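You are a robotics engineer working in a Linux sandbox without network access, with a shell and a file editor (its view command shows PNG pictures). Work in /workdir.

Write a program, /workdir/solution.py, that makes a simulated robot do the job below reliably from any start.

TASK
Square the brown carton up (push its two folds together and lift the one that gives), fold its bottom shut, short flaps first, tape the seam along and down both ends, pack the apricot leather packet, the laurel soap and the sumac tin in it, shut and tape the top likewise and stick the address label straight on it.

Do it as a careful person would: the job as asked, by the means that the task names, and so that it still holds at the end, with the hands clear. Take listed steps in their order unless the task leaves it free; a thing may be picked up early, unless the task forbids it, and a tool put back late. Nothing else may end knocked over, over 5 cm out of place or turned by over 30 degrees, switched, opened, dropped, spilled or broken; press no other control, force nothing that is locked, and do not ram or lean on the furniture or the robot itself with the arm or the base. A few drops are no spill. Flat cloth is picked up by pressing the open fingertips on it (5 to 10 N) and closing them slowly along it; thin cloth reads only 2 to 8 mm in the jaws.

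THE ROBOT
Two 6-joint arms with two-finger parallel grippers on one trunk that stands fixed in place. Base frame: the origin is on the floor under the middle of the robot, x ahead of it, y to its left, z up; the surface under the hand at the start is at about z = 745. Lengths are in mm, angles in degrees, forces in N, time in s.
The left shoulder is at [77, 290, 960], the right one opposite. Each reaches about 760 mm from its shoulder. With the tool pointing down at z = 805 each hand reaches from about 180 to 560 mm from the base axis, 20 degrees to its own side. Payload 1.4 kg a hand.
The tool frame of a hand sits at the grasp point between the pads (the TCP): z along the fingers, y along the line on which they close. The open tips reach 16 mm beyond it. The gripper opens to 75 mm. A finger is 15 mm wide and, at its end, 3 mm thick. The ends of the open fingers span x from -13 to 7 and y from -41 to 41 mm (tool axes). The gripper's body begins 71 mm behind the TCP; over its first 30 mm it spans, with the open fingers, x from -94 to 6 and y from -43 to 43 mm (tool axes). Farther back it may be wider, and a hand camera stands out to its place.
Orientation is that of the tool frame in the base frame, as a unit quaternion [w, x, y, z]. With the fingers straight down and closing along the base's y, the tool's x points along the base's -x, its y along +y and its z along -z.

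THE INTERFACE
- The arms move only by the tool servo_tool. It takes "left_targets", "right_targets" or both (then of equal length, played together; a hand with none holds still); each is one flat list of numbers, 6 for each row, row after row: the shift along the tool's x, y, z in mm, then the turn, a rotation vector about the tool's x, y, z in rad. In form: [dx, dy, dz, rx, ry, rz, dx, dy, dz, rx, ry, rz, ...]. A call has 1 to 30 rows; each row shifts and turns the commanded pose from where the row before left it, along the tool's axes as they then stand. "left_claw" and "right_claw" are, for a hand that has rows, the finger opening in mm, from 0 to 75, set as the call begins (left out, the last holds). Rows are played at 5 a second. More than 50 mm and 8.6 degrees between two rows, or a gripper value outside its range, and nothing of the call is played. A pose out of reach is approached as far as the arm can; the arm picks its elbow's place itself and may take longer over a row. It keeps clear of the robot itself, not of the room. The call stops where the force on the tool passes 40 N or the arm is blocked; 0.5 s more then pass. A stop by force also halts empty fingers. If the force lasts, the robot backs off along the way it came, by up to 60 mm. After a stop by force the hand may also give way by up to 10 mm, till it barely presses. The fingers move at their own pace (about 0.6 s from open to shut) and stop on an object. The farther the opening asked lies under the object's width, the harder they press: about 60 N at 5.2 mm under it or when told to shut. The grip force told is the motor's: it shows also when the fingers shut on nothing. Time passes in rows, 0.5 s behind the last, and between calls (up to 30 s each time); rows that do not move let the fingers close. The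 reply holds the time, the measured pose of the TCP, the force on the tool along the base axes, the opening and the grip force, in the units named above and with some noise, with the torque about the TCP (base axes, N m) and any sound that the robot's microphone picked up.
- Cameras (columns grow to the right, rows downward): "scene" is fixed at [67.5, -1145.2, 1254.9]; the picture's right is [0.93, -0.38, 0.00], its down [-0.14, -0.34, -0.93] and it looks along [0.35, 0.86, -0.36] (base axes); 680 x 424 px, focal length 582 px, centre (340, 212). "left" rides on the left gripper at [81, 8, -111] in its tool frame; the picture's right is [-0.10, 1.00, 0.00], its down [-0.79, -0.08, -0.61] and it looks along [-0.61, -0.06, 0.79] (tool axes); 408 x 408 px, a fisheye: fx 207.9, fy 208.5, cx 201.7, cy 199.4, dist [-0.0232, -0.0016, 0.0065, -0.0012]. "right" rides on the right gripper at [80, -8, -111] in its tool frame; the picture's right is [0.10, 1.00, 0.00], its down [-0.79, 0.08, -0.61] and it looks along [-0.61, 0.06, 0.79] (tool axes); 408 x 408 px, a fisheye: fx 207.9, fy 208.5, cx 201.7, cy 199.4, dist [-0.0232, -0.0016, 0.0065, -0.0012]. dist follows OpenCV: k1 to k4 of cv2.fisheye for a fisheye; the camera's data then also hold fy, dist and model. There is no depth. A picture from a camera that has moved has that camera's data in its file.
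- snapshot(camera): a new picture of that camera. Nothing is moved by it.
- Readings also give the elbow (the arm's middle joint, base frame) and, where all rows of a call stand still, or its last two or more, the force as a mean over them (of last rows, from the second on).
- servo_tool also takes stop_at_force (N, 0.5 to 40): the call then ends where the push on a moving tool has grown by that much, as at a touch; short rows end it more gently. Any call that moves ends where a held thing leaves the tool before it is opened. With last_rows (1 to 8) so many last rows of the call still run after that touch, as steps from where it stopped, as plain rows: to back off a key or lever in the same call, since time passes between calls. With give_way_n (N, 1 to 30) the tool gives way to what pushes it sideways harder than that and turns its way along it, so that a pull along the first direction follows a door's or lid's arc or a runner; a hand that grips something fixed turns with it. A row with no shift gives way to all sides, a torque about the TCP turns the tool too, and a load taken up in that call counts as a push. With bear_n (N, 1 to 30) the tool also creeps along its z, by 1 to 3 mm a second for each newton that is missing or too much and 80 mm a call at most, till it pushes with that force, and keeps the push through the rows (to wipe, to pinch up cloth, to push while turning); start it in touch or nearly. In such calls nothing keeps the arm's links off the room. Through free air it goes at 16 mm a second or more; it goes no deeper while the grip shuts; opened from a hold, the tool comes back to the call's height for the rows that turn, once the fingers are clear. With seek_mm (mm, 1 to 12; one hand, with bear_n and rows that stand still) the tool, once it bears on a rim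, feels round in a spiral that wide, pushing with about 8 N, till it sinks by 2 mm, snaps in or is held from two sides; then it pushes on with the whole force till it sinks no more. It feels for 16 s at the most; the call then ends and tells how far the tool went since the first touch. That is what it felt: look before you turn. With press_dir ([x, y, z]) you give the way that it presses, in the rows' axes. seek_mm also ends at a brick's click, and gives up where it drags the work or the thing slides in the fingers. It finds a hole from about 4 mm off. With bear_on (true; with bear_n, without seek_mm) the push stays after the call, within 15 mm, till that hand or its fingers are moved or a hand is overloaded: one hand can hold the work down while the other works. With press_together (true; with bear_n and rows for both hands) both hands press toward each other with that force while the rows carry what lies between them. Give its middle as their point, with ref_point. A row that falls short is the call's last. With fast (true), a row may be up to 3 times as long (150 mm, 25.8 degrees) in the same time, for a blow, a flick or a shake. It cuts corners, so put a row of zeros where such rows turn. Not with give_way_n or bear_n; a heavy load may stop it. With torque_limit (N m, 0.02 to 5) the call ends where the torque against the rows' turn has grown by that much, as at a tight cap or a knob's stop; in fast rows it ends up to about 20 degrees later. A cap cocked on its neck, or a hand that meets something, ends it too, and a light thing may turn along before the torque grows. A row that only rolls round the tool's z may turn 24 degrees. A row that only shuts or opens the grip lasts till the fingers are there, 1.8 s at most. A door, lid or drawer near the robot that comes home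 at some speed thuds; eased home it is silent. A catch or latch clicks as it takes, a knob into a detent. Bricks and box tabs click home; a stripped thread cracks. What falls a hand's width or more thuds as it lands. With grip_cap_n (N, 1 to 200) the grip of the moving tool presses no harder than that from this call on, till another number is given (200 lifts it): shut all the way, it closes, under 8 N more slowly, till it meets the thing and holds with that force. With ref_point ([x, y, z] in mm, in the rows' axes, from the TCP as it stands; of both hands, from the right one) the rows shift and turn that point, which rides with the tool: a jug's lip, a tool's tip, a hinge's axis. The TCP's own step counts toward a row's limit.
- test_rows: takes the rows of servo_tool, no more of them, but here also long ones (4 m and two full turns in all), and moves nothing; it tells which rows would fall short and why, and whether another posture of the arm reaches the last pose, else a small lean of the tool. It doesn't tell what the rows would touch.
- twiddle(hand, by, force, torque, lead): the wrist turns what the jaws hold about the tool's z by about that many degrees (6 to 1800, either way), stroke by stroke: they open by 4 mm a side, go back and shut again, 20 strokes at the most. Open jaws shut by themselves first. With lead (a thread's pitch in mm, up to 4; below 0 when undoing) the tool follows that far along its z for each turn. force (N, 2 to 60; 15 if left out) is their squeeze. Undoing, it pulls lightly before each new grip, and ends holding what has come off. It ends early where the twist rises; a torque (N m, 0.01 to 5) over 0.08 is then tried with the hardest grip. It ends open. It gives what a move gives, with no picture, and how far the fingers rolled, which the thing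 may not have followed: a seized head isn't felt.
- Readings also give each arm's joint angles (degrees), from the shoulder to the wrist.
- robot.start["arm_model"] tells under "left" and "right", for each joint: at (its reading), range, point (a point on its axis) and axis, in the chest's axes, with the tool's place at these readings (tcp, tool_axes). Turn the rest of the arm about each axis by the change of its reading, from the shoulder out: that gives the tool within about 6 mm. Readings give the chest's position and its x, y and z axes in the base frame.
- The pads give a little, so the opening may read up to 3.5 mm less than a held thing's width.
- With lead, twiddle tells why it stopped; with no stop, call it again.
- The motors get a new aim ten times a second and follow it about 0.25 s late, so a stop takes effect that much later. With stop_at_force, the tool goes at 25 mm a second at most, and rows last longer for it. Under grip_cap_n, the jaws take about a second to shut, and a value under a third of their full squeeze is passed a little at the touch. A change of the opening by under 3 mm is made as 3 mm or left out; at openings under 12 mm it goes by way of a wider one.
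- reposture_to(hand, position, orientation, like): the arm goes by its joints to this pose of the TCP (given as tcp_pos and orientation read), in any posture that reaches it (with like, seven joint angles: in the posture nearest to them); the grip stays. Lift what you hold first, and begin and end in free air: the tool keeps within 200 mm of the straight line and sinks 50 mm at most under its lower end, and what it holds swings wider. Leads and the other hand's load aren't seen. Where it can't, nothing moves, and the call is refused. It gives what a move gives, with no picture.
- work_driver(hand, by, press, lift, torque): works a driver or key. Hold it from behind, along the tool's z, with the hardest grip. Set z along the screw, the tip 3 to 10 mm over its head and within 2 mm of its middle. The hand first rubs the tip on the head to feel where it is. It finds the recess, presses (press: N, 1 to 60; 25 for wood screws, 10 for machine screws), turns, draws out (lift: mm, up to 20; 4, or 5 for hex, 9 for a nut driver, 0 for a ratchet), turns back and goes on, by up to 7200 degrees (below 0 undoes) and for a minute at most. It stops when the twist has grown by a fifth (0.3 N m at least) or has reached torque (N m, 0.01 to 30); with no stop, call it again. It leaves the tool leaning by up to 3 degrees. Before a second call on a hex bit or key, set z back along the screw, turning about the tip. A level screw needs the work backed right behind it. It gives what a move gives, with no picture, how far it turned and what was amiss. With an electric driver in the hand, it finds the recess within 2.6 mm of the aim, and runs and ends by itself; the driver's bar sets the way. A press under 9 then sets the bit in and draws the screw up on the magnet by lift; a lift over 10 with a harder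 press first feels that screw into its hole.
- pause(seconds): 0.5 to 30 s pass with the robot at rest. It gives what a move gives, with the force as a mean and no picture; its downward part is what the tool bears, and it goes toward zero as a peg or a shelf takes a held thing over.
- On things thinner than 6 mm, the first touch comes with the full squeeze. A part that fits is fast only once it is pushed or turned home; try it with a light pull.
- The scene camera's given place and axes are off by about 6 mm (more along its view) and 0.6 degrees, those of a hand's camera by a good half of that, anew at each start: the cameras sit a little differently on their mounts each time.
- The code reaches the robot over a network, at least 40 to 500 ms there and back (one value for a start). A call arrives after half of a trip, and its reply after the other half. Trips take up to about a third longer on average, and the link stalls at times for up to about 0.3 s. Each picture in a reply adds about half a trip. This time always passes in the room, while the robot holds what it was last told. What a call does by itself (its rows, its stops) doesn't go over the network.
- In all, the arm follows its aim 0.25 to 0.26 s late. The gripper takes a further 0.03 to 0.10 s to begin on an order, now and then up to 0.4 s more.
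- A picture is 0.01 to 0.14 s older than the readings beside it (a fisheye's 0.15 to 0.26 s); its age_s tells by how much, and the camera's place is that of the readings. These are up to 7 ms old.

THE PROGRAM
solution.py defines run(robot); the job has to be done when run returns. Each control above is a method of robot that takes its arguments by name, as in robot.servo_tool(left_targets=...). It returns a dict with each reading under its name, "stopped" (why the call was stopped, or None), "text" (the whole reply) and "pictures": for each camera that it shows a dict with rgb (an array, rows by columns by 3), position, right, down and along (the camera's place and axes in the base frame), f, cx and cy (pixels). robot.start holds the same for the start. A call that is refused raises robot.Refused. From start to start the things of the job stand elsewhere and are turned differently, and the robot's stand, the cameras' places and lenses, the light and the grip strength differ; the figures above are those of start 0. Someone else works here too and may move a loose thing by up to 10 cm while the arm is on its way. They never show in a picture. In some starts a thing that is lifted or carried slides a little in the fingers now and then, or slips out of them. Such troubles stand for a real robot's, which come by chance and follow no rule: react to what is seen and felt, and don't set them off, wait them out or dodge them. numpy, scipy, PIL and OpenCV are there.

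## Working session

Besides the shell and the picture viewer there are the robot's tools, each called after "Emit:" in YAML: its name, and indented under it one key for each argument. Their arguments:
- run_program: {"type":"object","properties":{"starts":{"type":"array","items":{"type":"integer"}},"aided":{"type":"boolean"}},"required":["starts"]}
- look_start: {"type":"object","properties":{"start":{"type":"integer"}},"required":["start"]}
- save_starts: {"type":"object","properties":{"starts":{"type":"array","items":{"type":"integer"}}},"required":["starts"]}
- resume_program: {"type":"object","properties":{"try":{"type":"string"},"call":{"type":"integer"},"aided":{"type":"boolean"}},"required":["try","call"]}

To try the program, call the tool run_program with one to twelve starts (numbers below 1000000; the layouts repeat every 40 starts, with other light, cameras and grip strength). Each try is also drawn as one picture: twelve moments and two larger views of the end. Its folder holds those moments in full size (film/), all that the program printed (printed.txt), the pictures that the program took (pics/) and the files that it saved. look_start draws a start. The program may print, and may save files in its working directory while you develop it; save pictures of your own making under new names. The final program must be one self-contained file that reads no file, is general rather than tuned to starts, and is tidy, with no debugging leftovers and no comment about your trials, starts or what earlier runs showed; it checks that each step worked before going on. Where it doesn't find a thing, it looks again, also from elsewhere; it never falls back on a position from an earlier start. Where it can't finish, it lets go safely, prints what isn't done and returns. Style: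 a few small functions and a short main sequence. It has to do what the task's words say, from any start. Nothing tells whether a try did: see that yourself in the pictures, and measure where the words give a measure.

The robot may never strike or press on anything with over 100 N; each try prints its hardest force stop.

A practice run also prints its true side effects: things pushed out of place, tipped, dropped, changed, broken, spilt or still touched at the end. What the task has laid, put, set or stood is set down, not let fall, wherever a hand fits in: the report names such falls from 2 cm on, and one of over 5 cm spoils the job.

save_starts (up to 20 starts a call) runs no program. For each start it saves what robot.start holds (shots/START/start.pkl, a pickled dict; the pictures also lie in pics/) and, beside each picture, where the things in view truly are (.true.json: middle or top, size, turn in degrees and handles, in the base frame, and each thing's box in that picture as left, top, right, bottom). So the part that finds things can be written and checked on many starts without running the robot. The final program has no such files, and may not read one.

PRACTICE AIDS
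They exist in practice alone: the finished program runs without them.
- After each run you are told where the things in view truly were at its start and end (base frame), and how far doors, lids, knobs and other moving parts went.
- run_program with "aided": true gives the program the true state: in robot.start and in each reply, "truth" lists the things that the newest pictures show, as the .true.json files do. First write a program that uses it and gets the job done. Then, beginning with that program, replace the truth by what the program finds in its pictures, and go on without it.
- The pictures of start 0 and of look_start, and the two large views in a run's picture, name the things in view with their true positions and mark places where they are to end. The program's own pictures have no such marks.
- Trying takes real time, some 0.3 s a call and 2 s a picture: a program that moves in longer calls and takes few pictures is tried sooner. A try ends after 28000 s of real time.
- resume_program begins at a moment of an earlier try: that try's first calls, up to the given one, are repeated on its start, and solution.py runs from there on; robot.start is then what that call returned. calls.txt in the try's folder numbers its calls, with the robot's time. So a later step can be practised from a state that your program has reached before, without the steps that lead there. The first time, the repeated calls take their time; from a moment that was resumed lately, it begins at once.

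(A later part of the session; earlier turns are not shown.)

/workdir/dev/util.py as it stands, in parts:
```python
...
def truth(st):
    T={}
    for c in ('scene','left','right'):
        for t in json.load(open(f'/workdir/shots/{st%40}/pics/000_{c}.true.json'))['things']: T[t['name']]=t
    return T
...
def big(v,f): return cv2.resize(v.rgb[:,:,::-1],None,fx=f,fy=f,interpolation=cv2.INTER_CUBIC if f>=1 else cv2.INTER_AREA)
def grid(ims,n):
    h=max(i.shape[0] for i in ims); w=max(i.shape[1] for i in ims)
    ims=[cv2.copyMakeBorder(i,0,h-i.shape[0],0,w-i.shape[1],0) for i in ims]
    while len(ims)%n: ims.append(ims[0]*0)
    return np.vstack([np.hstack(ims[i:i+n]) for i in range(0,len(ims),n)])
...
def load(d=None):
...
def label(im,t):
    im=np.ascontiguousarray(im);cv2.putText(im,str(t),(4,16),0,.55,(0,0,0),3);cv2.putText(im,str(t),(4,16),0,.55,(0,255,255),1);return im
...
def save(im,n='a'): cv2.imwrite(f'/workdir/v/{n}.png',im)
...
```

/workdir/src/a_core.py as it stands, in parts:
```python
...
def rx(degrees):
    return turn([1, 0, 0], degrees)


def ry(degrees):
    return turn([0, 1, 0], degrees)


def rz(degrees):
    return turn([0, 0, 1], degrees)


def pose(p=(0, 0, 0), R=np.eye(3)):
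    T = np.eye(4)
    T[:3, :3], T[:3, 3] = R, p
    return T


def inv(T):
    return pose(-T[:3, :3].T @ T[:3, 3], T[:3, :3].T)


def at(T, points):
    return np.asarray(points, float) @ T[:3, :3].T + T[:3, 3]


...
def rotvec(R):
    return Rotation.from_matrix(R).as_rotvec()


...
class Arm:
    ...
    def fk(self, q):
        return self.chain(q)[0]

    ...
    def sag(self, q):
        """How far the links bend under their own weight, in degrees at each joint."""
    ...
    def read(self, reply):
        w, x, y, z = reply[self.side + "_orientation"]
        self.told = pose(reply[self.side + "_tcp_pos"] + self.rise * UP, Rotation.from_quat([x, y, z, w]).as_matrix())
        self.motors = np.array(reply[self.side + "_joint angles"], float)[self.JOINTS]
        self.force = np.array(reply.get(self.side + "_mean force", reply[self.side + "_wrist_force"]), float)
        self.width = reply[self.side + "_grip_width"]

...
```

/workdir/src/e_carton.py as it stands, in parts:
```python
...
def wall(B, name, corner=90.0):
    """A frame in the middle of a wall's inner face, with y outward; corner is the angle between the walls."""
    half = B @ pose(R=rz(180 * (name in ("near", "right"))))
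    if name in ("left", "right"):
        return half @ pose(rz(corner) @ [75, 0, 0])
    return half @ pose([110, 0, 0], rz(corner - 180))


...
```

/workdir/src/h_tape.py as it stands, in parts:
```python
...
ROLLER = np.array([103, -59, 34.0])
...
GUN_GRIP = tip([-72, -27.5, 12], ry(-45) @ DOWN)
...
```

```bash
cd /workdir; cat dev/util.py; ls runs/066_start14 runs/066_start14/pics | head -60; tail -60 runs/066_start14/printed.txt | cut -c1-200
```

```text
import sys,json,glob,os
for _f in sorted(glob.glob('/workdir/src/[a-y]_*.py')): exec(compile(open(_f).read(),_f,'exec'))
import pickle
np.set_printoptions(precision=1, suppress=True, linewidth=200)
def start(st): return pickle.load(open(f'/workdir/shots/{st%40}/start.pkl','rb'))
def truth(st):
    T={}
    for c in ('scene','left','right'):
        for t in json.load(open(f'/workdir/shots/{st%40}/pics/000_{c}.true.json'))['things']: T[t['name']]=t
    return T
def line(im,v,A,B,f=1,col=(0,255,0)):
    uv=(v.pixels(np.linspace(A,B,20))+.5)*f-.5
    cv2.polylines(im,[np.round(np.clip(uv,-5000,5000)*16).astype(np.int32)],False,col,1,cv2.LINE_AA,4)
def big(v,f): return cv2.resize(v.rgb[:,:,::-1],None,fx=f,fy=f,interpolation=cv2.INTER_CUBIC if f>=1 else cv2.INTER_AREA)
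def grid(ims,n):
    h=max(i.shape[0] for i in ims); w=max(i.shape[1] for i in ims)
    ims=[cv2.copyMakeBorder(i,0,h-i.shape[0],0,w-i.shape[1],0) for i in ims]
    while len(ims)%n: ims.append(ims[0]*0)
    return np.vstack([np.hstack(ims[i:i+n]) for i in range(0,len(ims),n)])
def lastrun(k=-1): return sorted(glob.glob('/workdir/runs/*_start*'),key=lambda s:(int(s.split('/')[-1].split('_')[0]),os.path.getmtime(s)))[k]
def fix_arm(a):
    a.twist = np.zeros((6, 4, 4)); a.twist[:, :3, :3] = np.cross(np.eye(3), a.axis[:, None]); a.twist[:, :3, 3] = np.cross(a.point, a.axis)
    a.load = getattr(a, 'load', []); a.rise = getattr(a, 'rise', 0.); a.tint = getattr(a, 'tint', np.array([.24, .36, 4.58]))
def fakebot(st=14):
    return Robot(type('S',(),dict(start=start(st))))
def load(d=None):
    d=d or lastrun()
    if not d.startswith('/'): d=sorted(glob.glob('/workdir/runs/'+d+'*'))[0]
    L=pickle.load(open(d+'/log.pkl','rb'));arms={}
    for s in SIDES: arms[s]=Arm.__new__(Arm);arms[s].__dict__.update(L['arms'][s]);fix_arm(arms[s])
    V=[]
    for x in L['views']:
        v=View.__new__(View);v.__dict__.update(x);v.arm=arms.get(x['arm']);v.balls=getattr(v,'balls',[]);V.append(v)
    return V,arms,L['log']
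def label(im,t):
    im=np.ascontiguousarray(im);cv2.putText(im,str(t),(4,16),0,.55,(0,0,0),3);cv2.putText(im,str(t),(4,16),0,.55,(0,255,255),1);return im
def ortho(v,B,x0,x1,y0,y1,z,res=.5,step=20):
    X,Y=np.meshgrid(np.arange(x0,x1,res),np.arange(y1,y0,-res))
    im=cv2.remap(np.ascontiguousarray(v.rgb[:,:,::-1]),v.pixels(at(B,np.dstack([X,Y,X*0+z]))).astype(np.float32),None,cv2.INTER_CUBIC)
    for x in range(int(np.ceil(x0/step))*step,x1,step):
        for y in range(int(np.ceil(y0/step))*step,y1,step): cv2.circle(im,(int((x-x0)/res),int((y1-y)/res)),2 if x%100==0 and y%100==0 else 1,(255,255,0),-1)
        cv2.putText(im,str(x),(int((x-x0)/res)-10,10),0,.35,(255,255,255))
    for y in range(int(np.ceil(y0/step))*step,y1,step): cv2.putText(im,str(y),(0,int((y1-y)/res)+4),0,.35,(255,255,255))
    return im
def save(im,n='a'): cv2.imwrite(f'/workdir/v/{n}.png',im)
def sheet(d=None,n=4,crop=(100,60,560,424),f=.8,sel=None,name='a'):
    V,_,_=load(d);ims=[]
    for v in (V if sel is None else V[sel]):
        if v.arm is None: im=v.rgb[crop[1]:crop[3],crop[0]:crop[2],::-1]
        else: im=v.rgb[:crop[3]-crop[1],:,::-1]
        ims.append(label(cv2.resize(im,None,fx=f,fy=f,interpolation=cv2.INTER_AREA if f<1 else cv2.INTER_CUBIC),f"{v.n} {getattr(v,'tag','')}"))
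    save(grid(ims,n),name)
def mosaic(V,x0,x1,y0,y1,z,res=1.,step=50):
    X,Y=np.meshgrid(np.arange(x0,x1,res),np.arange(y1,y0,-res)); st=[]
    for v in V:
        if v.arm is None: continue
        uv=v.pixels(np.dstack([X,Y,X*0+z])).astype(np.float32)
        im=cv2.remap(v.rgb,uv,None,cv2.INTER_CUBIC).astype(np.float32); im[cv2.remap(v.clear(),uv,None,cv2.INTER_NEAREST)==0]=np.nan; st.append(im)
    import warnings; warnings.simplefilter('ignore')
    im=np.nan_to_num(np.nanmedian(np.array(st),0)).astype(np.uint8)[:,:,::-1].copy()
    for x in range(int(np.ceil(x0/step))*step,x1,step):
        for y in range(int(np.ceil(y0/step))*step,y1,step): cv2.circle(im,(int((x-x0)/res),int((y1-y)/res)),1,(255,255,0),-1)
        cv2.putText(im,str(x),(int((x-x0)/res)-10,10),0,.35,(255,255,255))
    for y in range(int(np.ceil(y0/step))*step,y1,step): cv2.putText(im,str(y),(0,int((y1-y)/res)+4),0,.35,(255,255,255))
    return im
STS=[0,1,5,8,9,11,14,18,21,33,35,37]
def alltruth(st,V=()):
    T=truth(st)
    for v in V:
        for t in v.truth or []: T[t['name']]=t
    if 'label feeder' not in T:
        t=T['address label']; T['label feeder']=dict(t,centre=at(pose(t['centre'],rz(t['yaw'])),[0,33,-38]))
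    if 'brown carton' not in T:
        t=T['brown carton inside']; T['brown carton']=dict(t,centre=at(pose(t['top'],rz(t['yaw'])),[0,50,-76]))
    return T

def resurvey(st,run='043'):
    """recalibrates a stored survey with the present model"""
    V,arms,_=load(f'{run}_start{st}'); H=[v for v in V if v.arm][:24]
    for v in H: a=v.arm; v.q=v.motors+a.sag(v.motors)-a.FLEX*(v.aim-v.motors-v.sense*a.DRAG)/a.GIVE-a.LAG*v.sense; v.place()
    n=calibrate(list(arms.values()),H); return H,arms,alltruth(st,V),n
def overlay(v,parts,f=2,col=(0,255,0),im=None):
    im=big(v,f) if im is None else im; P,t=outline(parts); ok=visible(v,P,parts)
    for p in (v.pixels(P[ok])+.5)*f-.5: cv2.circle(im,tuple(np.round(p*16).astype(int).tolist()),14,col,-1,cv2.LINE_AA,4)
    return im

def showfits(run=None,sel=None,f=1.,n=4,maxv=4):
    d=lastrun() if run is None else sorted(glob.glob('/workdir/runs/'+run+'*'))[0]
    V={v.n:v for v in load(d)[0]}; F=pickle.load(open(d+'/fits.pkl','rb')); ims=[]
    for i in (range(len(F)) if sel is None else sel):
        for k in F[i][0][:maxv]: ims.append(label(overlay(V[k],F[i][1],f)[:int(330*f)],f'{i}:{k}'))
    save(grid(ims,n))
runs/066_start14:
calls.txt
ck_fold_long.pkl
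ck_fold_short.pkl
ck_stand_up.pkl
ck_take_gun.pkl
film
film.png
fits.pkl
log.pkl
pics
printed.txt
solution.py

runs/066_start14/pics:
129_right.json
129_right.png
146_left.json
146_left.png
149_left.json
149_left.png
151_right.json
151_right.png
153_right.json
153_right.png
181_scene.json
181_scene.png
210_scene.json
210_scene.png
227_scene.json
227_scene.png
248_scene.json
248_scene.png
252_left.json
252_left.png
254_left.json
254_left.png
256_right.json
256_right.png
258_right.json
258_right.png
261_right.json
261_right.png
263_right.json
263_right.png
290_scene.json
290_scene.png
309_scene.json
309_scene.png
grip 3.0
      fit [115, 117, 119, 121] [ 0.3 -0.5  0.2  3.  -1.7 -0.9  4.2  2.1 -1.5] 0.4
checkpoint stand_up at call 121
121  l [ 321.    6. 1100.] e[ 1.  1. -4.] a1 P[-0.4 -0.1  0.9] w40 r [ 295. -134. 1102.] e[ 0. -1. -2.] a0 P[ 0.   0.2 -0.2] w0
      soap[ 360 -362  766]y-90t0 B92 Bb-30 Bt-0 C[ 412 -148  876]y15t90 Fb0 Ft0 L88 Lb0 Lt0 R88 Rb-0 acket[402 391 760]y-169t0 c tin[ 460 -366  763]y-94t0 label[427 255 825]y-169t0
9:-2 24:-14 39:-0 54:12 69:12 84:5 98:11 98:6 113:2 128:-6 143:-9 158:-11 158:-10 145 free l [436. -71. 883.] e[-7.  1. -4.] a1 P[ 1.3 -0.4 -1. ] w3 r [419. -77. 983.] e[-1.  1. -1.] a1 P[ 0.1 -0.1  0
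     B93 C[ 404 -152  876]y15t90 Ft1 L87 Lb4 R87 Rb116 Rt0
14:6 30:1 46:-1 62:-1 78:-3 94:-6 110:-4 126:-4 142:-2 158:0 158:-1 171 free l [315. -93. 885.] e[ 4. -1.  0.] a1 P[-0.3  0.3  0.2] w3 r [339. -87. 982.] e[-0. -1.  0.] a1 P[ 0.   0.3 -0.1] w0
     Bb-28 C[ 407 -149  876]y15t90 Lb94 Rb94
checkpoint fold_short at call 171
171  l [315. -93. 885.] e[ 4. -1.  0.] a1 P[-0.3  0.3  0.2] w3 r [339. -87. 982.] e[-0. -1.  0.] a1 P[ 0.   0.3 -0.1] w0
8:1 25:4 41:2 57:-1 74:-5 90:-2 90:-1 186 free l [390. -95. 942.] e[ 2.  2. -0.] a0 P[ 0.1 -0.7 -0.3] w3 r [ 384. -113. 1022.] e[-0.  0. -0.] a0 P[ 0.2  0.  -0.2] w28
     B92 Bb-27 Bt2 C[ 406 -146  876]y15t90 Fb53 Ft-0 L88 Lb90 R88 Rb93
-18:-13 -2:-20 13:-8 28:-1 44:5 59:4 75:6 90:-0 90:-0 205 free l [ 372.  -45. 1021.] e[ 0.  1. -1.] a0 P[-0.3  0.2  0.6] w28 r [ 405. -159.  934.] e[-1.  1.  2.] a0 P[ 0.   0.2 -0.8] w70
     Bb53 C[ 407 -146  876]y15t90 Ft2
      fit [209, 211, 213, 215] [-1.8  1.8  0.  -1.3 -0.4  0.6 -2.3  0.6 -0. ] 0.39
0.3894425343306737 [95.4 92.5 54.6 54. ] 87.13287171462962
checkpoint fold_long at call 215
215  l [ 319.    7. 1109.] e[-1.  3.  2.] a1 P[ 0.7 -0.7 -1. ] w28 r [ 297. -135. 1105.] e[ 1. -2. -2.] a1 P[ 0.8  1.5 -2.4] w70
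     Bt-0
      fit [217, 219] [-3.8 -1.8  0.7  3. ] 0.59
gun [ 432.2 -494.7  748. ] -4.2606099855978625 1.3241851 0.5904013624515285
22.0
checkpoint take_gun at call 228
228  l [ 319.    7. 1109.] e[-2.  3.  1.] a0 P[ 0.6 -0.7 -1.2] w28 r [ 481. -227.  924.] e[-2. -0. -3.] a1 P[ 1.3  0.9 -1.6] w22
     e gun[ 449 -223 1060]y24t95 eeder[433 223 787]y-169t0
238 (134, 6, 70) [129.6  -0.5   3.5] [ 0.4  0.2 -0. ]
239 (134, 6, 70) [136.3  -0.4   7.2] [ 0.4  0.3 -0.3]
240 (126, 6, 75) [123.    1.1   3.5] [-1.1  0.6 -1. ]
241 (126, 6, 75) [123.1   0.4   4. ] [-1.5  0.1 -0. ]
242 (125, 6, 75) [102.2   3.8   2.5] [-5.8  0.1 -0.2]
  call 243 heard: rip
243 (125, 28, 71) [101.8  -2.5  17.8] [-5.2  0.9 -0.8]
  call 244 heard: rip
244 (125, 47, 66) [102.1  -2.4  35.2] [-4.9  1.2 -1.1]
245 far l [373. -78. 934.] e[-0.  1. -3.] a1 P[ -0.6   0.6 -19.3] w75 r [483. -54. 912.] e[-22.  -7. -12.] a5 P[-5.1 -0.  -1.1] w22
     Bb90 C[ 398 -147  876]y17t90 Fb90 Lb91 e gun[ 495  -37 1056]y29t95
246 (126, 55, 60) [112.4   0.9  46.7] [ 0.3  0.4 -0.3]
247 (120, 72, 55) [118.2  -2.3  68.9] [ 0.8  0.6 -0.7]
248 (104, 71, 52) [101.3  -5.   62.7] [-0.1  0.4 -1.5]
249 (104, 71, 52) [103.8  -2.5  56.2] [-0.7 -0.  -0.4]
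250 (103, 71, 52) [103.8 -14.9  46.1] [-2.4  0.1 -5.1]
251 (85, 71, 50) [100.9 -15.4  46.6] [-5.4 -0.  -4.4]
  call 252 heard: snap
254 (30, 71, 42) [ 24.4 -12.2  31.3] [-0.1  3.3 -6.9]
255 (-40, 71, 42) [ -9.1 -14.3  65.4] [-4.9  2.9 -5.6]
256 (-103, 71, 42) [-42.9  -0.8 110.1] [-8.5  2.5 -7.1]
260 (-110, 71, 41) [-54.1   6.5 118.7] [-7.6  2.3 -2.1]
261 (-127, 66, 40) [-71.2  21.8 140.3] [-5.6  1.3 -2.7]
262 (-127, 48, 39) [-72.1  18.  139.7] [-2.8  0.6 -3.9]
TROUBLE the right hand cannot reach [ 133. -111.  978.]
263 trouble l [300.  29. 792.] e[ -93.  104. -145.] a36 P[-0.8  0.6  0.4] w75 r [ 309.  -77. 1017.] e[55.  5. 92.] a17 P[-2.9 -0.1 -3.9] w24
     B88 Bb52 Bt-1 C[ 260 -201  910]y-2t86 Fb53 Ft1 L92 Lb90 R92 e gun[ 217  -95 1115]y15t94
```

```bash
cd /workdir/dev; python3 -c "
from util import *
V,_,_=load('066')
S=[v for v in V if v.arm is None]
print([(v.n,getattr(v,'tag','')) for v in S])
v=[v for v in S if v.n==245][0]
V2,_,_=load('060')
print([(x.n,x.name,getattr(x,'tag','')) for x in V2])
save(cv2.resize(v.rgb[20:330,180:520,::-1],None,fx=3,fy=3,interpolation=cv2.INTER_CUBIC))
"; ls ../runs/066_start14/film
```

```text
[(145, 'free'), (171, 'free'), (186, 'free'), (205, 'free'), (245, 'far'), (263, 'trouble')]
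[(292, 'scene', (140, 4, 66)), (294, 'scene', (125, 4, 66)), (296, 'scene', (125, 30, 65)), (298, 'scene', (125, 59, 64)), (300, 'scene', (122, 67, 62)), (302, 'scene', (112, 71, 58)), (304, 'scene', (90, 71, 54)), (305, 'left', (90, 71, 54)), (307, 'scene', (65, 71, 50)), (308, 'left', (65, 71, 50))]
00_0s.png
01_33s.png
02_54s.png
03_103s.png
04_129s.png
05_186s.png
06_234s.png
07_331s.png
08_409s.png
09_524s.png
10_618s.png
11_664s.png
```

View /workdir/v/a.png

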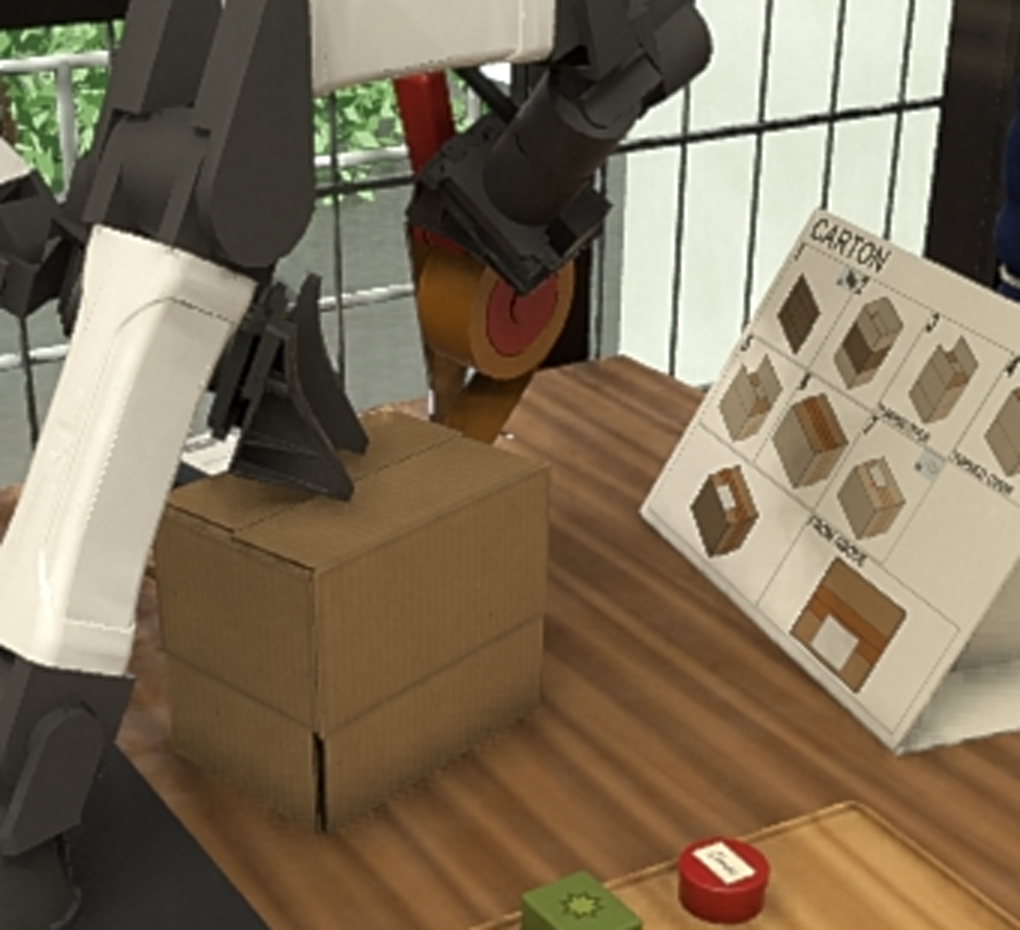

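```bash
cd /workdir/runs; for r in 060 061 062 064; do echo == $r; cut -c1-170 ${r}_start14/printed.txt | head -44; done
```

```text
== 060
292 (140, 4, 66) l [394. -79. 940.] e[ 2. -2.  4.] a1 P[  0.6  -0.6 -15. ] w75 r [568. -31. 876.] e[-2. -1. -5.] a1 P[ 0.2  0.1 -0. ] w22
      soap[ 360 -362  766]y-90t0 B93 Bb90 Bt-0 C[ 462 -133  876]y15t90 Fb90 L87 Lb94 Lt-0 R87 Rb90 acket[402 391 760]y-169t0 c tin[ 460 -366  763]y-94t0 e gun[ 565  -18 1
      roller [137.4  -0.3  -1.1]
294 (125, 4, 66) l [394. -79. 940.] e[ 2. -2.  4.] a1 P[  0.6  -0.6 -15. ] w75 r [564. -34. 884.] e[ 9. -0.  3.] a1 P[-3.1 -0.5 -0.6] w22
     e gun[ 558  -22 1033]y16t90
      roller [133.3  -2.4   7.4]
296 (125, 30, 65) l [394. -79. 940.] e[ 2. -2.  4.] a1 P[  0.6  -0.6 -15. ] w75 r [557. -34. 915.] e[ 1. -0.  8.] a0 P[-1.8  0.8 -1.4] w22
     Bt1 e gun[ 549  -23 1062]y17t91
      roller [126.1  -0.6  38.4]
298 (125, 59, 64) l [394. -79. 940.] e[ 2. -2.  4.] a1 P[  0.6  -0.6 -15. ] w75 r [549. -29. 944.] e[-7.  5.  8.] a2 P[-1.   0.9 -1.9] w22
     B92 L88 R88 e gun[ 540  -22 1091]y20t92
      roller [119.8   6.4  67.1]
  call 299 heard: rip
300 (122, 67, 62) l [394. -79. 940.] e[ 2. -2.  4.] a1 P[  0.6  -0.6 -15. ] w75 r [529. -33. 948.] e[-24.   2.   4.] a4 P[-0.3  0.8 -3.3] w22
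     e gun[ 523  -27 1095]y21t92
      roller [99.   7.8 71.2]
302 (112, 71, 58) l [394. -79. 940.] e[ 2. -2.  4.] a1 P[  0.6  -0.6 -15. ] w75 r [525. -34. 948.] e[-18.   3.  -0.] a3 P[-0.3  0.2 -5.2] w22
     Rb91 e gun[ 509  -31 1093]y20t92
      roller [95.5  7.5 70.7]
  call 303 heard: rip
305 (90, 71, 54) l [394. -79. 940.] e[ 2. -2.  4.] a1 P[  0.6  -0.6 -15. ] w75 r [511. -40. 948.] e[-11.   3.   1.] a2 P[-0.5  0.4 -7.5] w22
     e gun[ 481  -38 1090]y19t92
      roller [79.7  5.7 71.6]
  call 306 heard: rip
308 (65, 71, 50) l [394. -79. 940.] e[ 2. -2.  4.] a1 P[  0.6  -0.6 -15. ] w75 r [489. -45. 948.] e[-9.  4. -0.] a2 P[-0.9  0.1 -9. ] w22
     e gun[ 450  -47 1086]y19t91
      roller [57.3  5.9 70.7]
checkpoint tape1 at call 308
308  l [394. -79. 940.] e[ 2. -2.  4.] a1 P[  0.6  -0.6 -15. ] w75 r [489. -45. 948.] e[-9.  4. -0.] a2 P[-0.9  0.1 -9. ] w22
== 061
312 off l [357.  48. 987.] e[-1. -1.  1.] a1 P[ 2.5 -1.9 -2.4] w75 r [488. -45. 948.] e[-9.  4. -0.] a2 P[-1.  -0.2 -8.8] w22
      soap[ 360 -362  766]y-90t0 B92 Bb90 Bt1 C[ 462 -133  876]y15t90 Fb90 Ft1 L87 Lb94 Lt-0 acket[402 391 760]y-169t0 c tin[ 460 -366  763]y-94t0 e gun[ 450  -47 1086]y1
  call 313 heard: rip, rip
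      roller [-1.   1.2 72.1]
314 (0, 71, 45) r [434. -65. 949.] e[-1.  1.  1.] a1 P[ 0.   0.2 -9.3] w22
     B93 e gun[ 381  -69 1080]y18t91
  call 315 heard: rip, rip
      roller [-98.6  -1.7  73.4]
316 (-100, 71, 45) r [340. -93. 950.] e[ 2. -1.  2.] a0 P[  0.7   1.5 -10.5] w22
     e gun[ 287  -97 1079]y17t90
  call 319 heard: rip
      roller [-110.7   -1.6   74.7]
320 (-114, 71, 44) r [328. -96. 952.] e[ 4. -1.  4.] a1 P[ 0.9  1.8 -6.4] w22
     e gun[ 271 -101 1077]y17t90
      roller [-117.1    0.8   74. ]
322 (-122, 67, 43) r [322. -95. 951.] e[5. 2. 7.] a2 P[ 0.7  0.1 -2.8] w22
     e gun[ 261 -104 1075]y17t90
      roller [-104.6   -7.5   74.7]
324 (-125, 57, 42) r [ 336. -100.  952.] e[22. -2. 18.] a5 P[ 2.2  1.7 -2.8] w22
     e gun[ 265 -107 1070]y15t89
      roller [-86.2  -7.9  74.3]
326 (-125, 30, 42) r [354. -95. 951.] e[40.  2. 44.] a10 P[ 2.4  1.7 -3.9] w22
     e gun[ 272 -105 1061]y15t88
  call 327 heard: rip
      roller [-73.3  -7.4  73.1]
328 (-125, 4, 42) r [366. -92. 950.] e[52.  6. 69.] a15 P[ 5.   4.3 -7.2] w22
     e gun[ 276 -103 1054]y16t88
checkpoint tape2 at call 328
328  r [366. -92. 950.] e[52.  6. 69.] a15 P[ 5.   4.3 -7.2] w22
      roller [-63.5  -1.8  74.1]
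330 (-125, 4, 50) r [374. -84. 951.] e[60. 14. 70.] a16 P[ 1.7  2.8 -6.8] w22
     e gun[ 299  -94 1066]y17t89
  call 331 heard: rip
      roller [-58.9   4.5  73.7]
332 (-125, 4, 58) r [377. -77. 950.] e[63. 21. 70.] a16 P[ 3.   4.4 -9.6] w22
     e gun[ 318  -86 1076]y19t90
      roller [-65.   23.6  74. ]
334 (-125, 4, 66) r [366. -60. 951.] e[52. 38. 70.] a17 P[ 1.8  1.9 -8.9] w22
     C[ 461 -132  876]y15t90 Ft0 e gun[ 327  -73 1085]y25t93
      roller [-77.5  36.   74.4]
336 (-125, 4, 74) r [351. -51. 951.] e[37. 47. 70.] a17 P[  2.2   2.4 -10.8] w22
     e gun[ 335  -65 1093]y28t94
checkpoint cut at call 336
336  r [351. -51. 951.] e[37. 47. 70.] a17 P[  2.2   2.4 -10.8] w22
== 062
312 off l [357.  47. 988.] e[-1. -1.  2.] a0 P[ 2.9 -2.1 -2.5] w75 r [488. -45. 948.] e[-9.  4. -0.] a2 P[-1.  -0.2 -8.8] w22
      soap[ 360 -362  766]y-90t0 B92 Bb90 Bt1 C[ 462 -133  876]y15t90 Fb90 Ft1 L87 Lb94 Lt-0 acket[402 391 760]y-169t0 c tin[ 460 -366  763]y-94t0 e gun[ 450  -47 1086]y1
  call 313 heard: rip, rip
      roller [-2.9  2.1 71.6]
314 (0, 71, 45) r [432. -64. 948.] e[-3.  1.  1.] a1 P[-0.6 -0.8 -8.1] w22
     B93 e gun[ 380  -70 1080]y17t91
  call 315 heard: rip, rip
      roller [-98.6  -1.5  73.3]
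316 (-100, 71, 45) r [340. -92. 950.] e[ 2. -1.  2.] a0 P[  0.5   1.1 -10.1] w22
     e gun[ 287  -97 1079]y17t90
  call 319 heard: rip
      roller [-113.5    0.2   74.6]
320 (-114, 71, 44) r [325. -95. 951.] e[0. 0. 4.] a1 P[-0.1  0.8 -5.3] w22
     e gun[ 269 -102 1078]y17t90
      roller [-149.2   -0.1   44.9]
322 (-128, 68, 43) r [ 291. -104.  922.] e[-20.  -6. -23.] a5 P[ 0.3 -0.2  0.4] w22
     e gun[ 246 -109 1053]y16t91
      roller [-134.8    1.2   50.3]
324 (-132, 52, 42) r [304. -99. 927.] e[-3.  0. -2.] a1 P[ 1.3  1.3 -1.5] w22
     e gun[ 247 -108 1052]y17t90
      roller [-128.4    0.3   43.6]
326 (-126, 48, 42) r [311. -98. 920.] e[-2. -0. -4.] a1 P[ 4.4  2.3 -1.8] w22
     e gun[ 254 -106 1046]y17t90
      roller [-128.7   -0.4   19.3]
328 (-125, 25, 42) r [311. -99. 896.] e[-3. -1. -6.] a1 P[ 4.8  1.9 -1.9] w22
     L88 e gun[ 254 -106 1022]y17t91
      roller [-128.7   -1.2   -2. ]
330 (-125, 4, 42) r [ 311. -100.  875.] e[-3. -2. -6.] a1 P[ 4.2  1.3 -1. ] w22
     e gun[ 254 -106 1001]y17t90
checkpoint tape2 at call 330
330  r [ 311. -100.  875.] e[-3. -2. -6.] a1 P[ 4.2  1.3 -1. ] w22
  call 331 heard: snap
      roller [-129.9    2.5    0.5]
332 (-125.0, 4, 50) r [309. -97. 877.] e[-5.  1. -4.] a1 P[ 3.   1.4 -1.2] w22
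     e gun[ 271  -99 1012]y18t91
      roller [-135.2    7.     6. ]
334 (-129.8, 4, 58) r [302. -94. 883.] e[-7.  5.  2.] a2 P[ 3.2  1.4 -2.2] w22
     e gun[ 283  -93 1023]y20t92
      roller [-141.1    9.4   10.7]
336 (-134.6, 4, 66) r [296. -93. 887.] e[-9.  7.  7.] a2 P[ 3.3  1.6 -3.2] w22
     B92 C[ 462 -132  876]y15t90 e gun[ 296  -88 1030]y22t92
      roller [-147.9   11.3   15.6]
338 (-139.4, 4, 74) r [289. -93. 892.] e[-11.   9.  12.] a3 P[ 3.3  2.4 -5.1] w22
     Ft0 e gun[ 310  -84 1035]y26t93
== 064
  call 332 heard: snap, rip
332 (-128, 10, 42) roller [-127.    -1.9    8.2] alpha 42 P [ 7.6  0.5 -0.8]
  call 333 heard: rip
333 (-128, 30, 42) roller [-126.3   -0.6   30.2] alpha 42 P [7.  0.1 0.8]
  call 334 heard: rip
334 (-128, 48, 42) roller [-125.7    1.4   49.2] alpha 42 P [ 7.7  0.3 -0.1]
      soap[ 360 -362  766]y-90t0 B93 Bb90 Bt1 C[ 462 -133  876]y15t90 Fb90 Ft1 L88 Lb94 Lt-0 acket[402 391 760]y-169t0 c tin[ 460 -366  763]y-94t0 e gun[ 252 -105 1049]y1
  call 336 heard: rip
336 (-128, 30, 42) roller [-126.4   -0.5   31.2] alpha 42 P [ 7.3  0.3 -1.5]
  call 337 heard: rip
337 (-128, 10, 42) roller [-126.6   -0.2   11.1] alpha 42 P [ 7.7  0.6 -1.8]
     e gun[ 252 -106 1012]y17t90
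339 (-128, 10, 28) roller [-126.5   -4.     8.5] alpha 28 P [10.9  2.3 -2.6]
  call 340 heard: rip
340 (-128, 30, 28) roller [-125.8    0.4   34.5] alpha 27 P [11.   2.1 -1.9]
  call 341 heard: rip
341 (-128, 48, 28) roller [-126.     1.4   51.3] alpha 27 P [ 9.6  1.3 -1.1]
     e gun[ 221 -114 1031]y17t90
  call 343 heard: rip
343 (-128, 30, 28) roller [-126.8   -0.9   30.8] alpha 28 P [10.1  1.7 -3.3]
  call 344 heard: rip
344 (-128, 10, 28) roller [-126.7   -1.9   10.7] alpha 28 P [11.7  2.7 -4.2]
     e gun[ 224 -115  989]y17t90
checkpoint near_test at call 345
345  l [455. -60. 932.] e[ 1.  0. -5.] a1 P[ -0.4   0.4 -19.6] w75 r [ 313. -100.  888.] e[ 2. -1.  1.] a0 P[10.6  5.6 -4.2] w22
```

```bash
cd /workdir/dev; python3 -c "
from util import *
V,arms,L=load('066')
for n,name,r in L:
    if 217<=n<=246:
        for t in r.get('truth') or []:
            if t['name'].endswith('gun'): print(n,name,{k:v for k,v in t.items() if k not in ('box','name')}, r.get('right_grip_width'), r.get('right_grasp_force'))
" | cut -c1-330
```

```text
217 snapshot {'centre': [416.0, -493.0, 779.0], 'size': [307.0, 125.0, 58.0], 'yaw': -4.0, 'tilt': 0, 'foot_top_z': [750.0, 808.0], 'handles': [[321.0, -504.0, 779.0]]} None None
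218 servo_tool {'centre': [416.0, -493.0, 779.0], 'size': [307.0, 125.0, 58.0], 'yaw': -4.0, 'tilt': 0, 'foot_top_z': [750.0, 808.0], 'handles': [[321.0, -504.0, 779.0]]} 69.5 0.1
219 snapshot {'centre': [416.0, -493.0, 779.0], 'size': [307.0, 125.0, 58.0], 'yaw': -4.0, 'tilt': 0, 'foot_top_z': [750.0, 808.0], 'handles': [[321.0, -504.0, 779.0]]} None None
220 servo_tool {'centre': [416.0, -493.0, 779.0], 'size': [307.0, 125.0, 58.0], 'yaw': -4.0, 'tilt': 0, 'foot_top_z': [750.0, 808.0], 'handles': [[321.0, -504.0, 779.0]]} 50.5 0.1
221 servo_tool {'centre': [416.0, -493.0, 779.0], 'size': [307.0, 125.0, 58.0], 'yaw': -4.0, 'tilt': 0, 'foot_top_z': [750.0, 808.0], 'handles': [[321.0, -504.0, 779.0]]} 50.5 0.0
222 servo_tool {'centre': [416.0, -493.0, 779.0], 'size': [307.0, 125.0, 58.0], 'yaw': -4.0, 'tilt': 0, 'foot_top_z': [750.0, 808.0], 'handles': [[321.0, -504.0, 779.0]]} 50.5 0.0
223 servo_tool {'centre': [416.0, -493.0, 779.0], 'size': [307.0, 125.0, 58.0], 'yaw': -4.0, 'tilt': 0, 'foot_top_z': [750.0, 808.0], 'handles': [[321.0, -504.0, 779.0]]} 50.5 0.0
224 servo_tool {'centre': [416.0, -493.0, 779.0], 'size': [307.0, 125.0, 58.0], 'yaw': -4.0, 'tilt': 0, 'foot_top_z': [750.0, 808.0], 'handles': [[321.0, -504.0, 779.0]]} 50.5 0.0
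225 servo_tool {'centre': [416.0, -493.0, 779.0], 'size': [307.0, 125.0, 58.0], 'yaw': -4.0, 'tilt': 0, 'foot_top_z': [750.0, 808.0], 'handles': [[321.0, -504.0, 779.0]]} 50.5 0.0
226 servo_tool {'centre': [417.0, -492.0, 779.0], 'size': [307.0, 125.0, 58.0], 'yaw': -4.0, 'tilt': 0, 'foot_top_z': [750.0, 808.0], 'handles': [[322.0, -502.0, 779.0]]} 22.0 51.2
227 servo_tool {'centre': [417.0, -492.0, 871.0], 'size': [307.0, 125.0, 58.0], 'yaw': -3.0, 'tilt': 0, 'foot_top_z': [841.0, 901.0], 'handles': [[323.0, -504.0, 872.0]]} 22.0 50.9
228 servo_tool {'centre': [449.0, -223.0, 1060.0], 'size': [307.0, 125.0, 58.0], 'yaw': 24.0, 'tilt': 95, 'foot_top_z': [901.0, 1220.0], 'handles': [[381.0, -251.0, 1121.0]]} 22.0 51.5
229 servo_tool {'centre': [449.0, -223.0, 1060.0], 'size': [307.0, 125.0, 58.0], 'yaw': 24.0, 'tilt': 95, 'foot_top_z': [901.0, 1220.0], 'handles': [[381.0, -251.0, 1121.0]]} 21.7 50.7
230 servo_tool {'centre': [449.0, -223.0, 1060.0], 'size': [307.0, 125.0, 58.0], 'yaw': 24.0, 'tilt': 95, 'foot_top_z': [901.0, 1220.0], 'handles': [[381.0, -251.0, 1121.0]]} 21.7 50.9
231 servo_tool {'centre': [449.0, -223.0, 1060.0], 'size': [307.0, 125.0, 58.0], 'yaw': 24.0, 'tilt': 95, 'foot_top_z': [901.0, 1220.0], 'handles': [[381.0, -251.0, 1121.0]]} 21.7 51.4
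232 servo_tool {'centre': [449.0, -223.0, 1061.0], 'size': [307.0, 125.0, 58.0], 'yaw': 24.0, 'tilt': 95, 'foot_top_z': [901.0, 1220.0], 'handles': [[381.0, -251.0, 1121.0]]} 21.7 51.3
233 servo_tool {'centre': [449.0, -223.0, 1061.0], 'size': [307.0, 125.0, 58.0], 'yaw': 24.0, 'tilt': 95, 'foot_top_z': [901.0, 1220.0], 'handles': [[381.0, -251.0, 1121.0]]} 21.7 51.4
234 servo_tool {'centre': [449.0, -223.0, 1061.0], 'size': [307.0, 125.0, 58.0], 'yaw': 24.0, 'tilt': 95, 'foot_top_z': [901.0, 1220.0], 'handles': [[381.0, -251.0, 1121.0]]} 21.7 51.3
235 servo_tool {'centre': [449.0, -223.0, 1061.0], 'size': [307.0, 125.0, 58.0], 'yaw': 24.0, 'tilt': 95, 'foot_top_z': [901.0, 1220.0], 'handles': [[381.0, -251.0, 1121.0]]} 21.7 50.6
236 servo_tool {'centre': [525.0, -45.0, 1076.0], 'size': [307.0, 125.0, 58.0], 'yaw': 26.0, 'tilt': 93, 'foot_top_z': [916.0, 1235.0], 'handles': [[459.0, -75.0, 1137.0]]} 21.7 50.9
237 servo_tool {'centre': [521.0, -26.0, 1025.0], 'size': [307.0, 125.0, 58.0], 'yaw': 26.0, 'tilt': 95, 'foot_top_z': [859.0, 1192.0], 'handles': [[466.0, -49.0, 1100.0]]} 21.7 51.5
238 servo_tool {'centre': [519.0, -26.0, 1025.0], 'size': [307.0, 125.0, 58.0], 'yaw': 30.0, 'tilt': 95, 'foot_top_z': [857.0, 1192.0], 'handles': [[474.0, -47.0, 1106.0]]} 21.7 51.0
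239 servo_tool {'centre': [524.0, -25.0, 1028.0], 'size': [307.0, 125.0, 58.0], 'yaw': 30.0, 'tilt': 95, 'foot_top_z': [861.0, 1196.0], 'handles': [[479.0, -45.0, 1110.0]]} 21.7 51.3
240 servo_tool {'centre': [525.0, -24.0, 1023.0], 'size': [307.0, 125.0, 58.0], 'yaw': 35.0, 'tilt': 95, 'foot_top_z': [857.0, 1189.0], 'handles': [[488.0, -43.0, 1109.0]]} 21.7 51.6
241 servo_tool {'centre': [525.0, -24.0, 1024.0], 'size': [307.0, 125.0, 58.0], 'yaw': 35.0, 'tilt': 95, 'foot_top_z': [858.0, 1190.0], 'handles': [[488.0, -43.0, 1110.0]]} 21.7 50.3
242 servo_tool {'centre': [514.0, -28.0, 1021.0], 'size': [307.0, 125.0, 58.0], 'yaw': 40.0, 'tilt': 96, 'foot_top_z': [856.0, 1187.0], 'handles': [[481.0, -46.0, 1108.0]]} 22.0 50.5
243 servo_tool {'centre': [508.0, -35.0, 1038.0], 'size': [307.0, 125.0, 58.0], 'yaw': 34.0, 'tilt': 95, 'foot_top_z': [871.0, 1205.0], 'handles': [[469.0, -54.0, 1123.0]]} 22.0 50.9
244 servo_tool {'centre': [495.0, -37.0, 1056.0], 'size': [307.0, 125.0, 58.0], 'yaw': 29.0, 'tilt': 95, 'foot_top_z': [889.0, 1224.0], 'handles': [[450.0, -57.0, 1137.0]]} 22.0 51.2
245 snapshot {'centre': [495.0, -37.0, 1056.0], 'size': [307.0, 125.0, 58.0], 'yaw': 29.0, 'tilt': 95, 'foot_top_z': [889.0, 1224.0], 'handles': [[450.0, -57.0, 1137.0]]} None None
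246 servo_tool {'centre': [483.0, -36.0, 1066.0], 'size': [307.0, 125.0, 58.0], 'yaw': 26.0, 'tilt': 95, 'foot_top_z': [899.0, 1232.0], 'handles': [[427.0, -59.0, 1140.0]]} 22.0 50.7
```

```bash
cd /workdir/dev; cat > t12.py <<'E'
from util import *
import sys
def gun_pose(t):
    c,h=np.array(t['centre']),np.array(t['handles'][0])
    def R(x): return rz(t['yaw']+x[0])@ry(x[1])@rx(x[2])
    def res(x): r=R(x); return np.r_[(r@[-94,-17.6,0]-(h-c))/.5, x[0]/.4, (np.degrees(np.arccos(r[2,2]))-t['tilt'])/.4]
    x=least_squares(res,[0,50*(t['tilt']>45),90*(t['tilt']>45)+1]).x
    return pose(c,R(x))@pose([22,7,-34])
if __name__=='__main__':
  V,arms,L=load(sys.argv[1]); a=arms['right']; C=None
  for n,name,r in L:
    for t in r.get('truth') or []:
        if t['name']=='brown carton': C=pose(t['centre'],rz(t['yaw']))@pose([0,77,0])
    if int(sys.argv[2])<=n<=int(sys.argv[3]) and name=='servo_tool':
        for t in r.get('truth') or []:
            if t['name'].endswith('gun') and C is not None:
                G=gun_pose(t); a.read(r); H=a.fk(a.motors+a.sag(a.motors)+a.offset)
                D=inv(GUN_GRIP)@inv(G)@H; D=inv(G)@H@inv(GUN_GRIP)
                print(n,'roller true',at(inv(C)@G,ROLLER),'hand in gun: rot',np.degrees(rotvec(D[:3,:3])),'tips',at(inv(G)@H,[-1,0,16]))
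E
python3 t12.py 066 224 252; python3 t12.py 064 330 345 | head -5
```

```text
224 roller true [  20.1 -504.4  -97. ] hand in gun: rot [ 0.1  0.3 -0.3] tips [-79.3 -34.   49.3]
225 roller true [  20.1 -504.4  -97. ] hand in gun: rot [ 0.6  0.3 -0.1] tips [-78.9 -32.2  12.5]
226 roller true [  20.8 -504.3  -97. ] hand in gun: rot [0.4 0.4 0.3] tips [-79.3 -33.9  12.5]
227 roller true [  22.6 -502.3   -5.8] hand in gun: rot [ 0.4 -0.4 -0.7] tips [-77.2 -34.3  14.1]
228 roller true [  59.5 -148.9   55. ] hand in gun: rot [ 0.5 -5.1 -0. ] tips [-72.7 -32.8  16.7]
229 roller true [  59.5 -148.9   55. ] hand in gun: rot [ 0.4 -5.1 -0.1] tips [-72.4 -33.5  16.8]
230 roller true [  59.5 -148.9   55. ] hand in gun: rot [ 0.3 -5.2  0. ] tips [-72.6 -33.1  16.9]
231 roller true [  59.5 -148.9   55. ] hand in gun: rot [ 0.3 -5.2  0. ] tips [-72.6 -33.1  16.9]
232 roller true [  60.5 -148.8   56.3] hand in gun: rot [ 0.4 -5.2 -0.5] tips [-72.  -33.4  16.9]
233 roller true [  60.5 -148.8   56.3] hand in gun: rot [ 0.4 -5.2 -0.5] tips [-72.  -33.4  16.9]
234 roller true [  60.5 -148.8   56.3] hand in gun: rot [ 0.4 -5.2 -0.5] tips [-72.  -33.4  16.9]
235 roller true [  60.5 -148.8   56.3] hand in gun: rot [ 0.4 -5.2 -0.5] tips [-72.  -33.4  16.9]
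236 roller true [177.8   1.7  70.5] hand in gun: rot [ 0.6 -5.1  0. ] tips [-70.2 -30.2  18.7]
237 roller true [152.7  21.5  14.7] hand in gun: rot [ 0.1 -5.   0.1] tips [-68.6 -32.   19.1]
238 roller true [134.   21.6  14.2] hand in gun: rot [ 1.1 -5.1 -0.9] tips [-67.4 -31.9  19.7]
239 roller true [137.9  21.8  17.3] hand in gun: rot [-0.  -4.9 -0. ] tips [-67.  -32.1  20.2]
240 roller true [126.8  21.4  13.4] hand in gun: rot [ 2.2 -4.9 -1. ] tips [-66.2 -32.5  19.2]
241 roller true [126.8  21.4  14.4] hand in gun: rot [ 1.9 -4.9 -0.6] tips [-66.6 -32.6  20. ]
242 roller true [121.7  17.5  12.6] hand in gun: rot [ 0.7 -4.6 -1.6] tips [-66.7 -34.7  19.2]
243 roller true [122.4  10.5  28.1] hand in gun: rot [ 1.6 -4.7 -1.9] tips [-67.8 -35.   18.6]
244 roller true [119.8  11.8  45.2] hand in gun: rot [ 1.1 -4.5 -1.6] tips [-68.4 -34.5  18.3]
246 roller true [127.5  16.2  55.8] hand in gun: rot [ 0.5 -4.8 -0.7] tips [-70.1 -30.4  19.1]
247 roller true [130.6  15.2  77.4] hand in gun: rot [ 1.5 -5.2 -0.6] tips [-70.3 -28.4  21.2]
248 roller true [114.8  11.3  70.9] hand in gun: rot [ 1.7 -5.3 -1. ] tips [-70.2 -28.3  18.7]
249 roller true [118.2  12.9  64.6] hand in gun: rot [ 1.1 -5.1 -1.2] tips [-70.6 -29.5  17.7]
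250 roller true [119.   0.  53.] hand in gun: rot [ 0.8 -5.2 -1.8] tips [-69.3 -31.9  18.4]
251 roller true [117.7   0.3  52.7] hand in gun: rot [ 0.3 -5.2 -2.2] tips [-71.2 -33.   17.7]
252 roller true [121.2  -8.6  23.6] hand in gun: rot [ 0.6 -5.3 -1.4] tips [-69.8 -31.8  17.5]
331 roller true [-136.9    4.8    2.2] hand in gun: rot [ 1.8 -1.7  0. ] tips [-69.4 -23.8  17.4]
332 roller true [-137.5    3.4   10.5] hand in gun: rot [ 1.4 -1.4  1.2] tips [-69.9 -21.5  17.9]
333 roller true [-137.3    6.5   32.8] hand in gun: rot [ 1.8 -1.9  0.9] tips [-68.9 -20.8  18.3]
334 roller true [-137.7    6.5   50.6] hand in gun: rot [ 1.9 -1.3  1.1] tips [-69.  -20.8  18.4]
336 roller true [-137.1    5.3   33. ] hand in gun: rot [ 1.4 -1.6  0.9] tips [-69.2 -21.8  18.2]
```

```bash
cd /workdir/dev
python3 -c "
from util import *
for r in ('036','037','038','059','061','062','063','065'):
    try:
        V,_,_=load(r); print(r,[(x.n,x.name) for x in V if x.name=='right'])
    except Exception as e: print(r,e)
"
```

```text
036 [(28, 'right'), (30, 'right'), (33, 'right'), (35, 'right'), (37, 'right')]
037 []
038 [(50, 'right'), (67, 'right')]
059 [(260, 'right'), (262, 'right'), (268, 'right'), (270, 'right'), (272, 'right'), (274, 'right')]
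061 []
062 []
063 []
065 []
```

```bash
cd /workdir/dev; python3 -c "
from util import *
V,_,_=load('059'); A=[v for v in V if v.name=='right' and v.n>=268]
V,_,_=load('038'); A+=[v for v in V if v.name=='right']
save(grid([label(big(v,1),v.n) for v in A],3))
"
```

```text
(no output)
```

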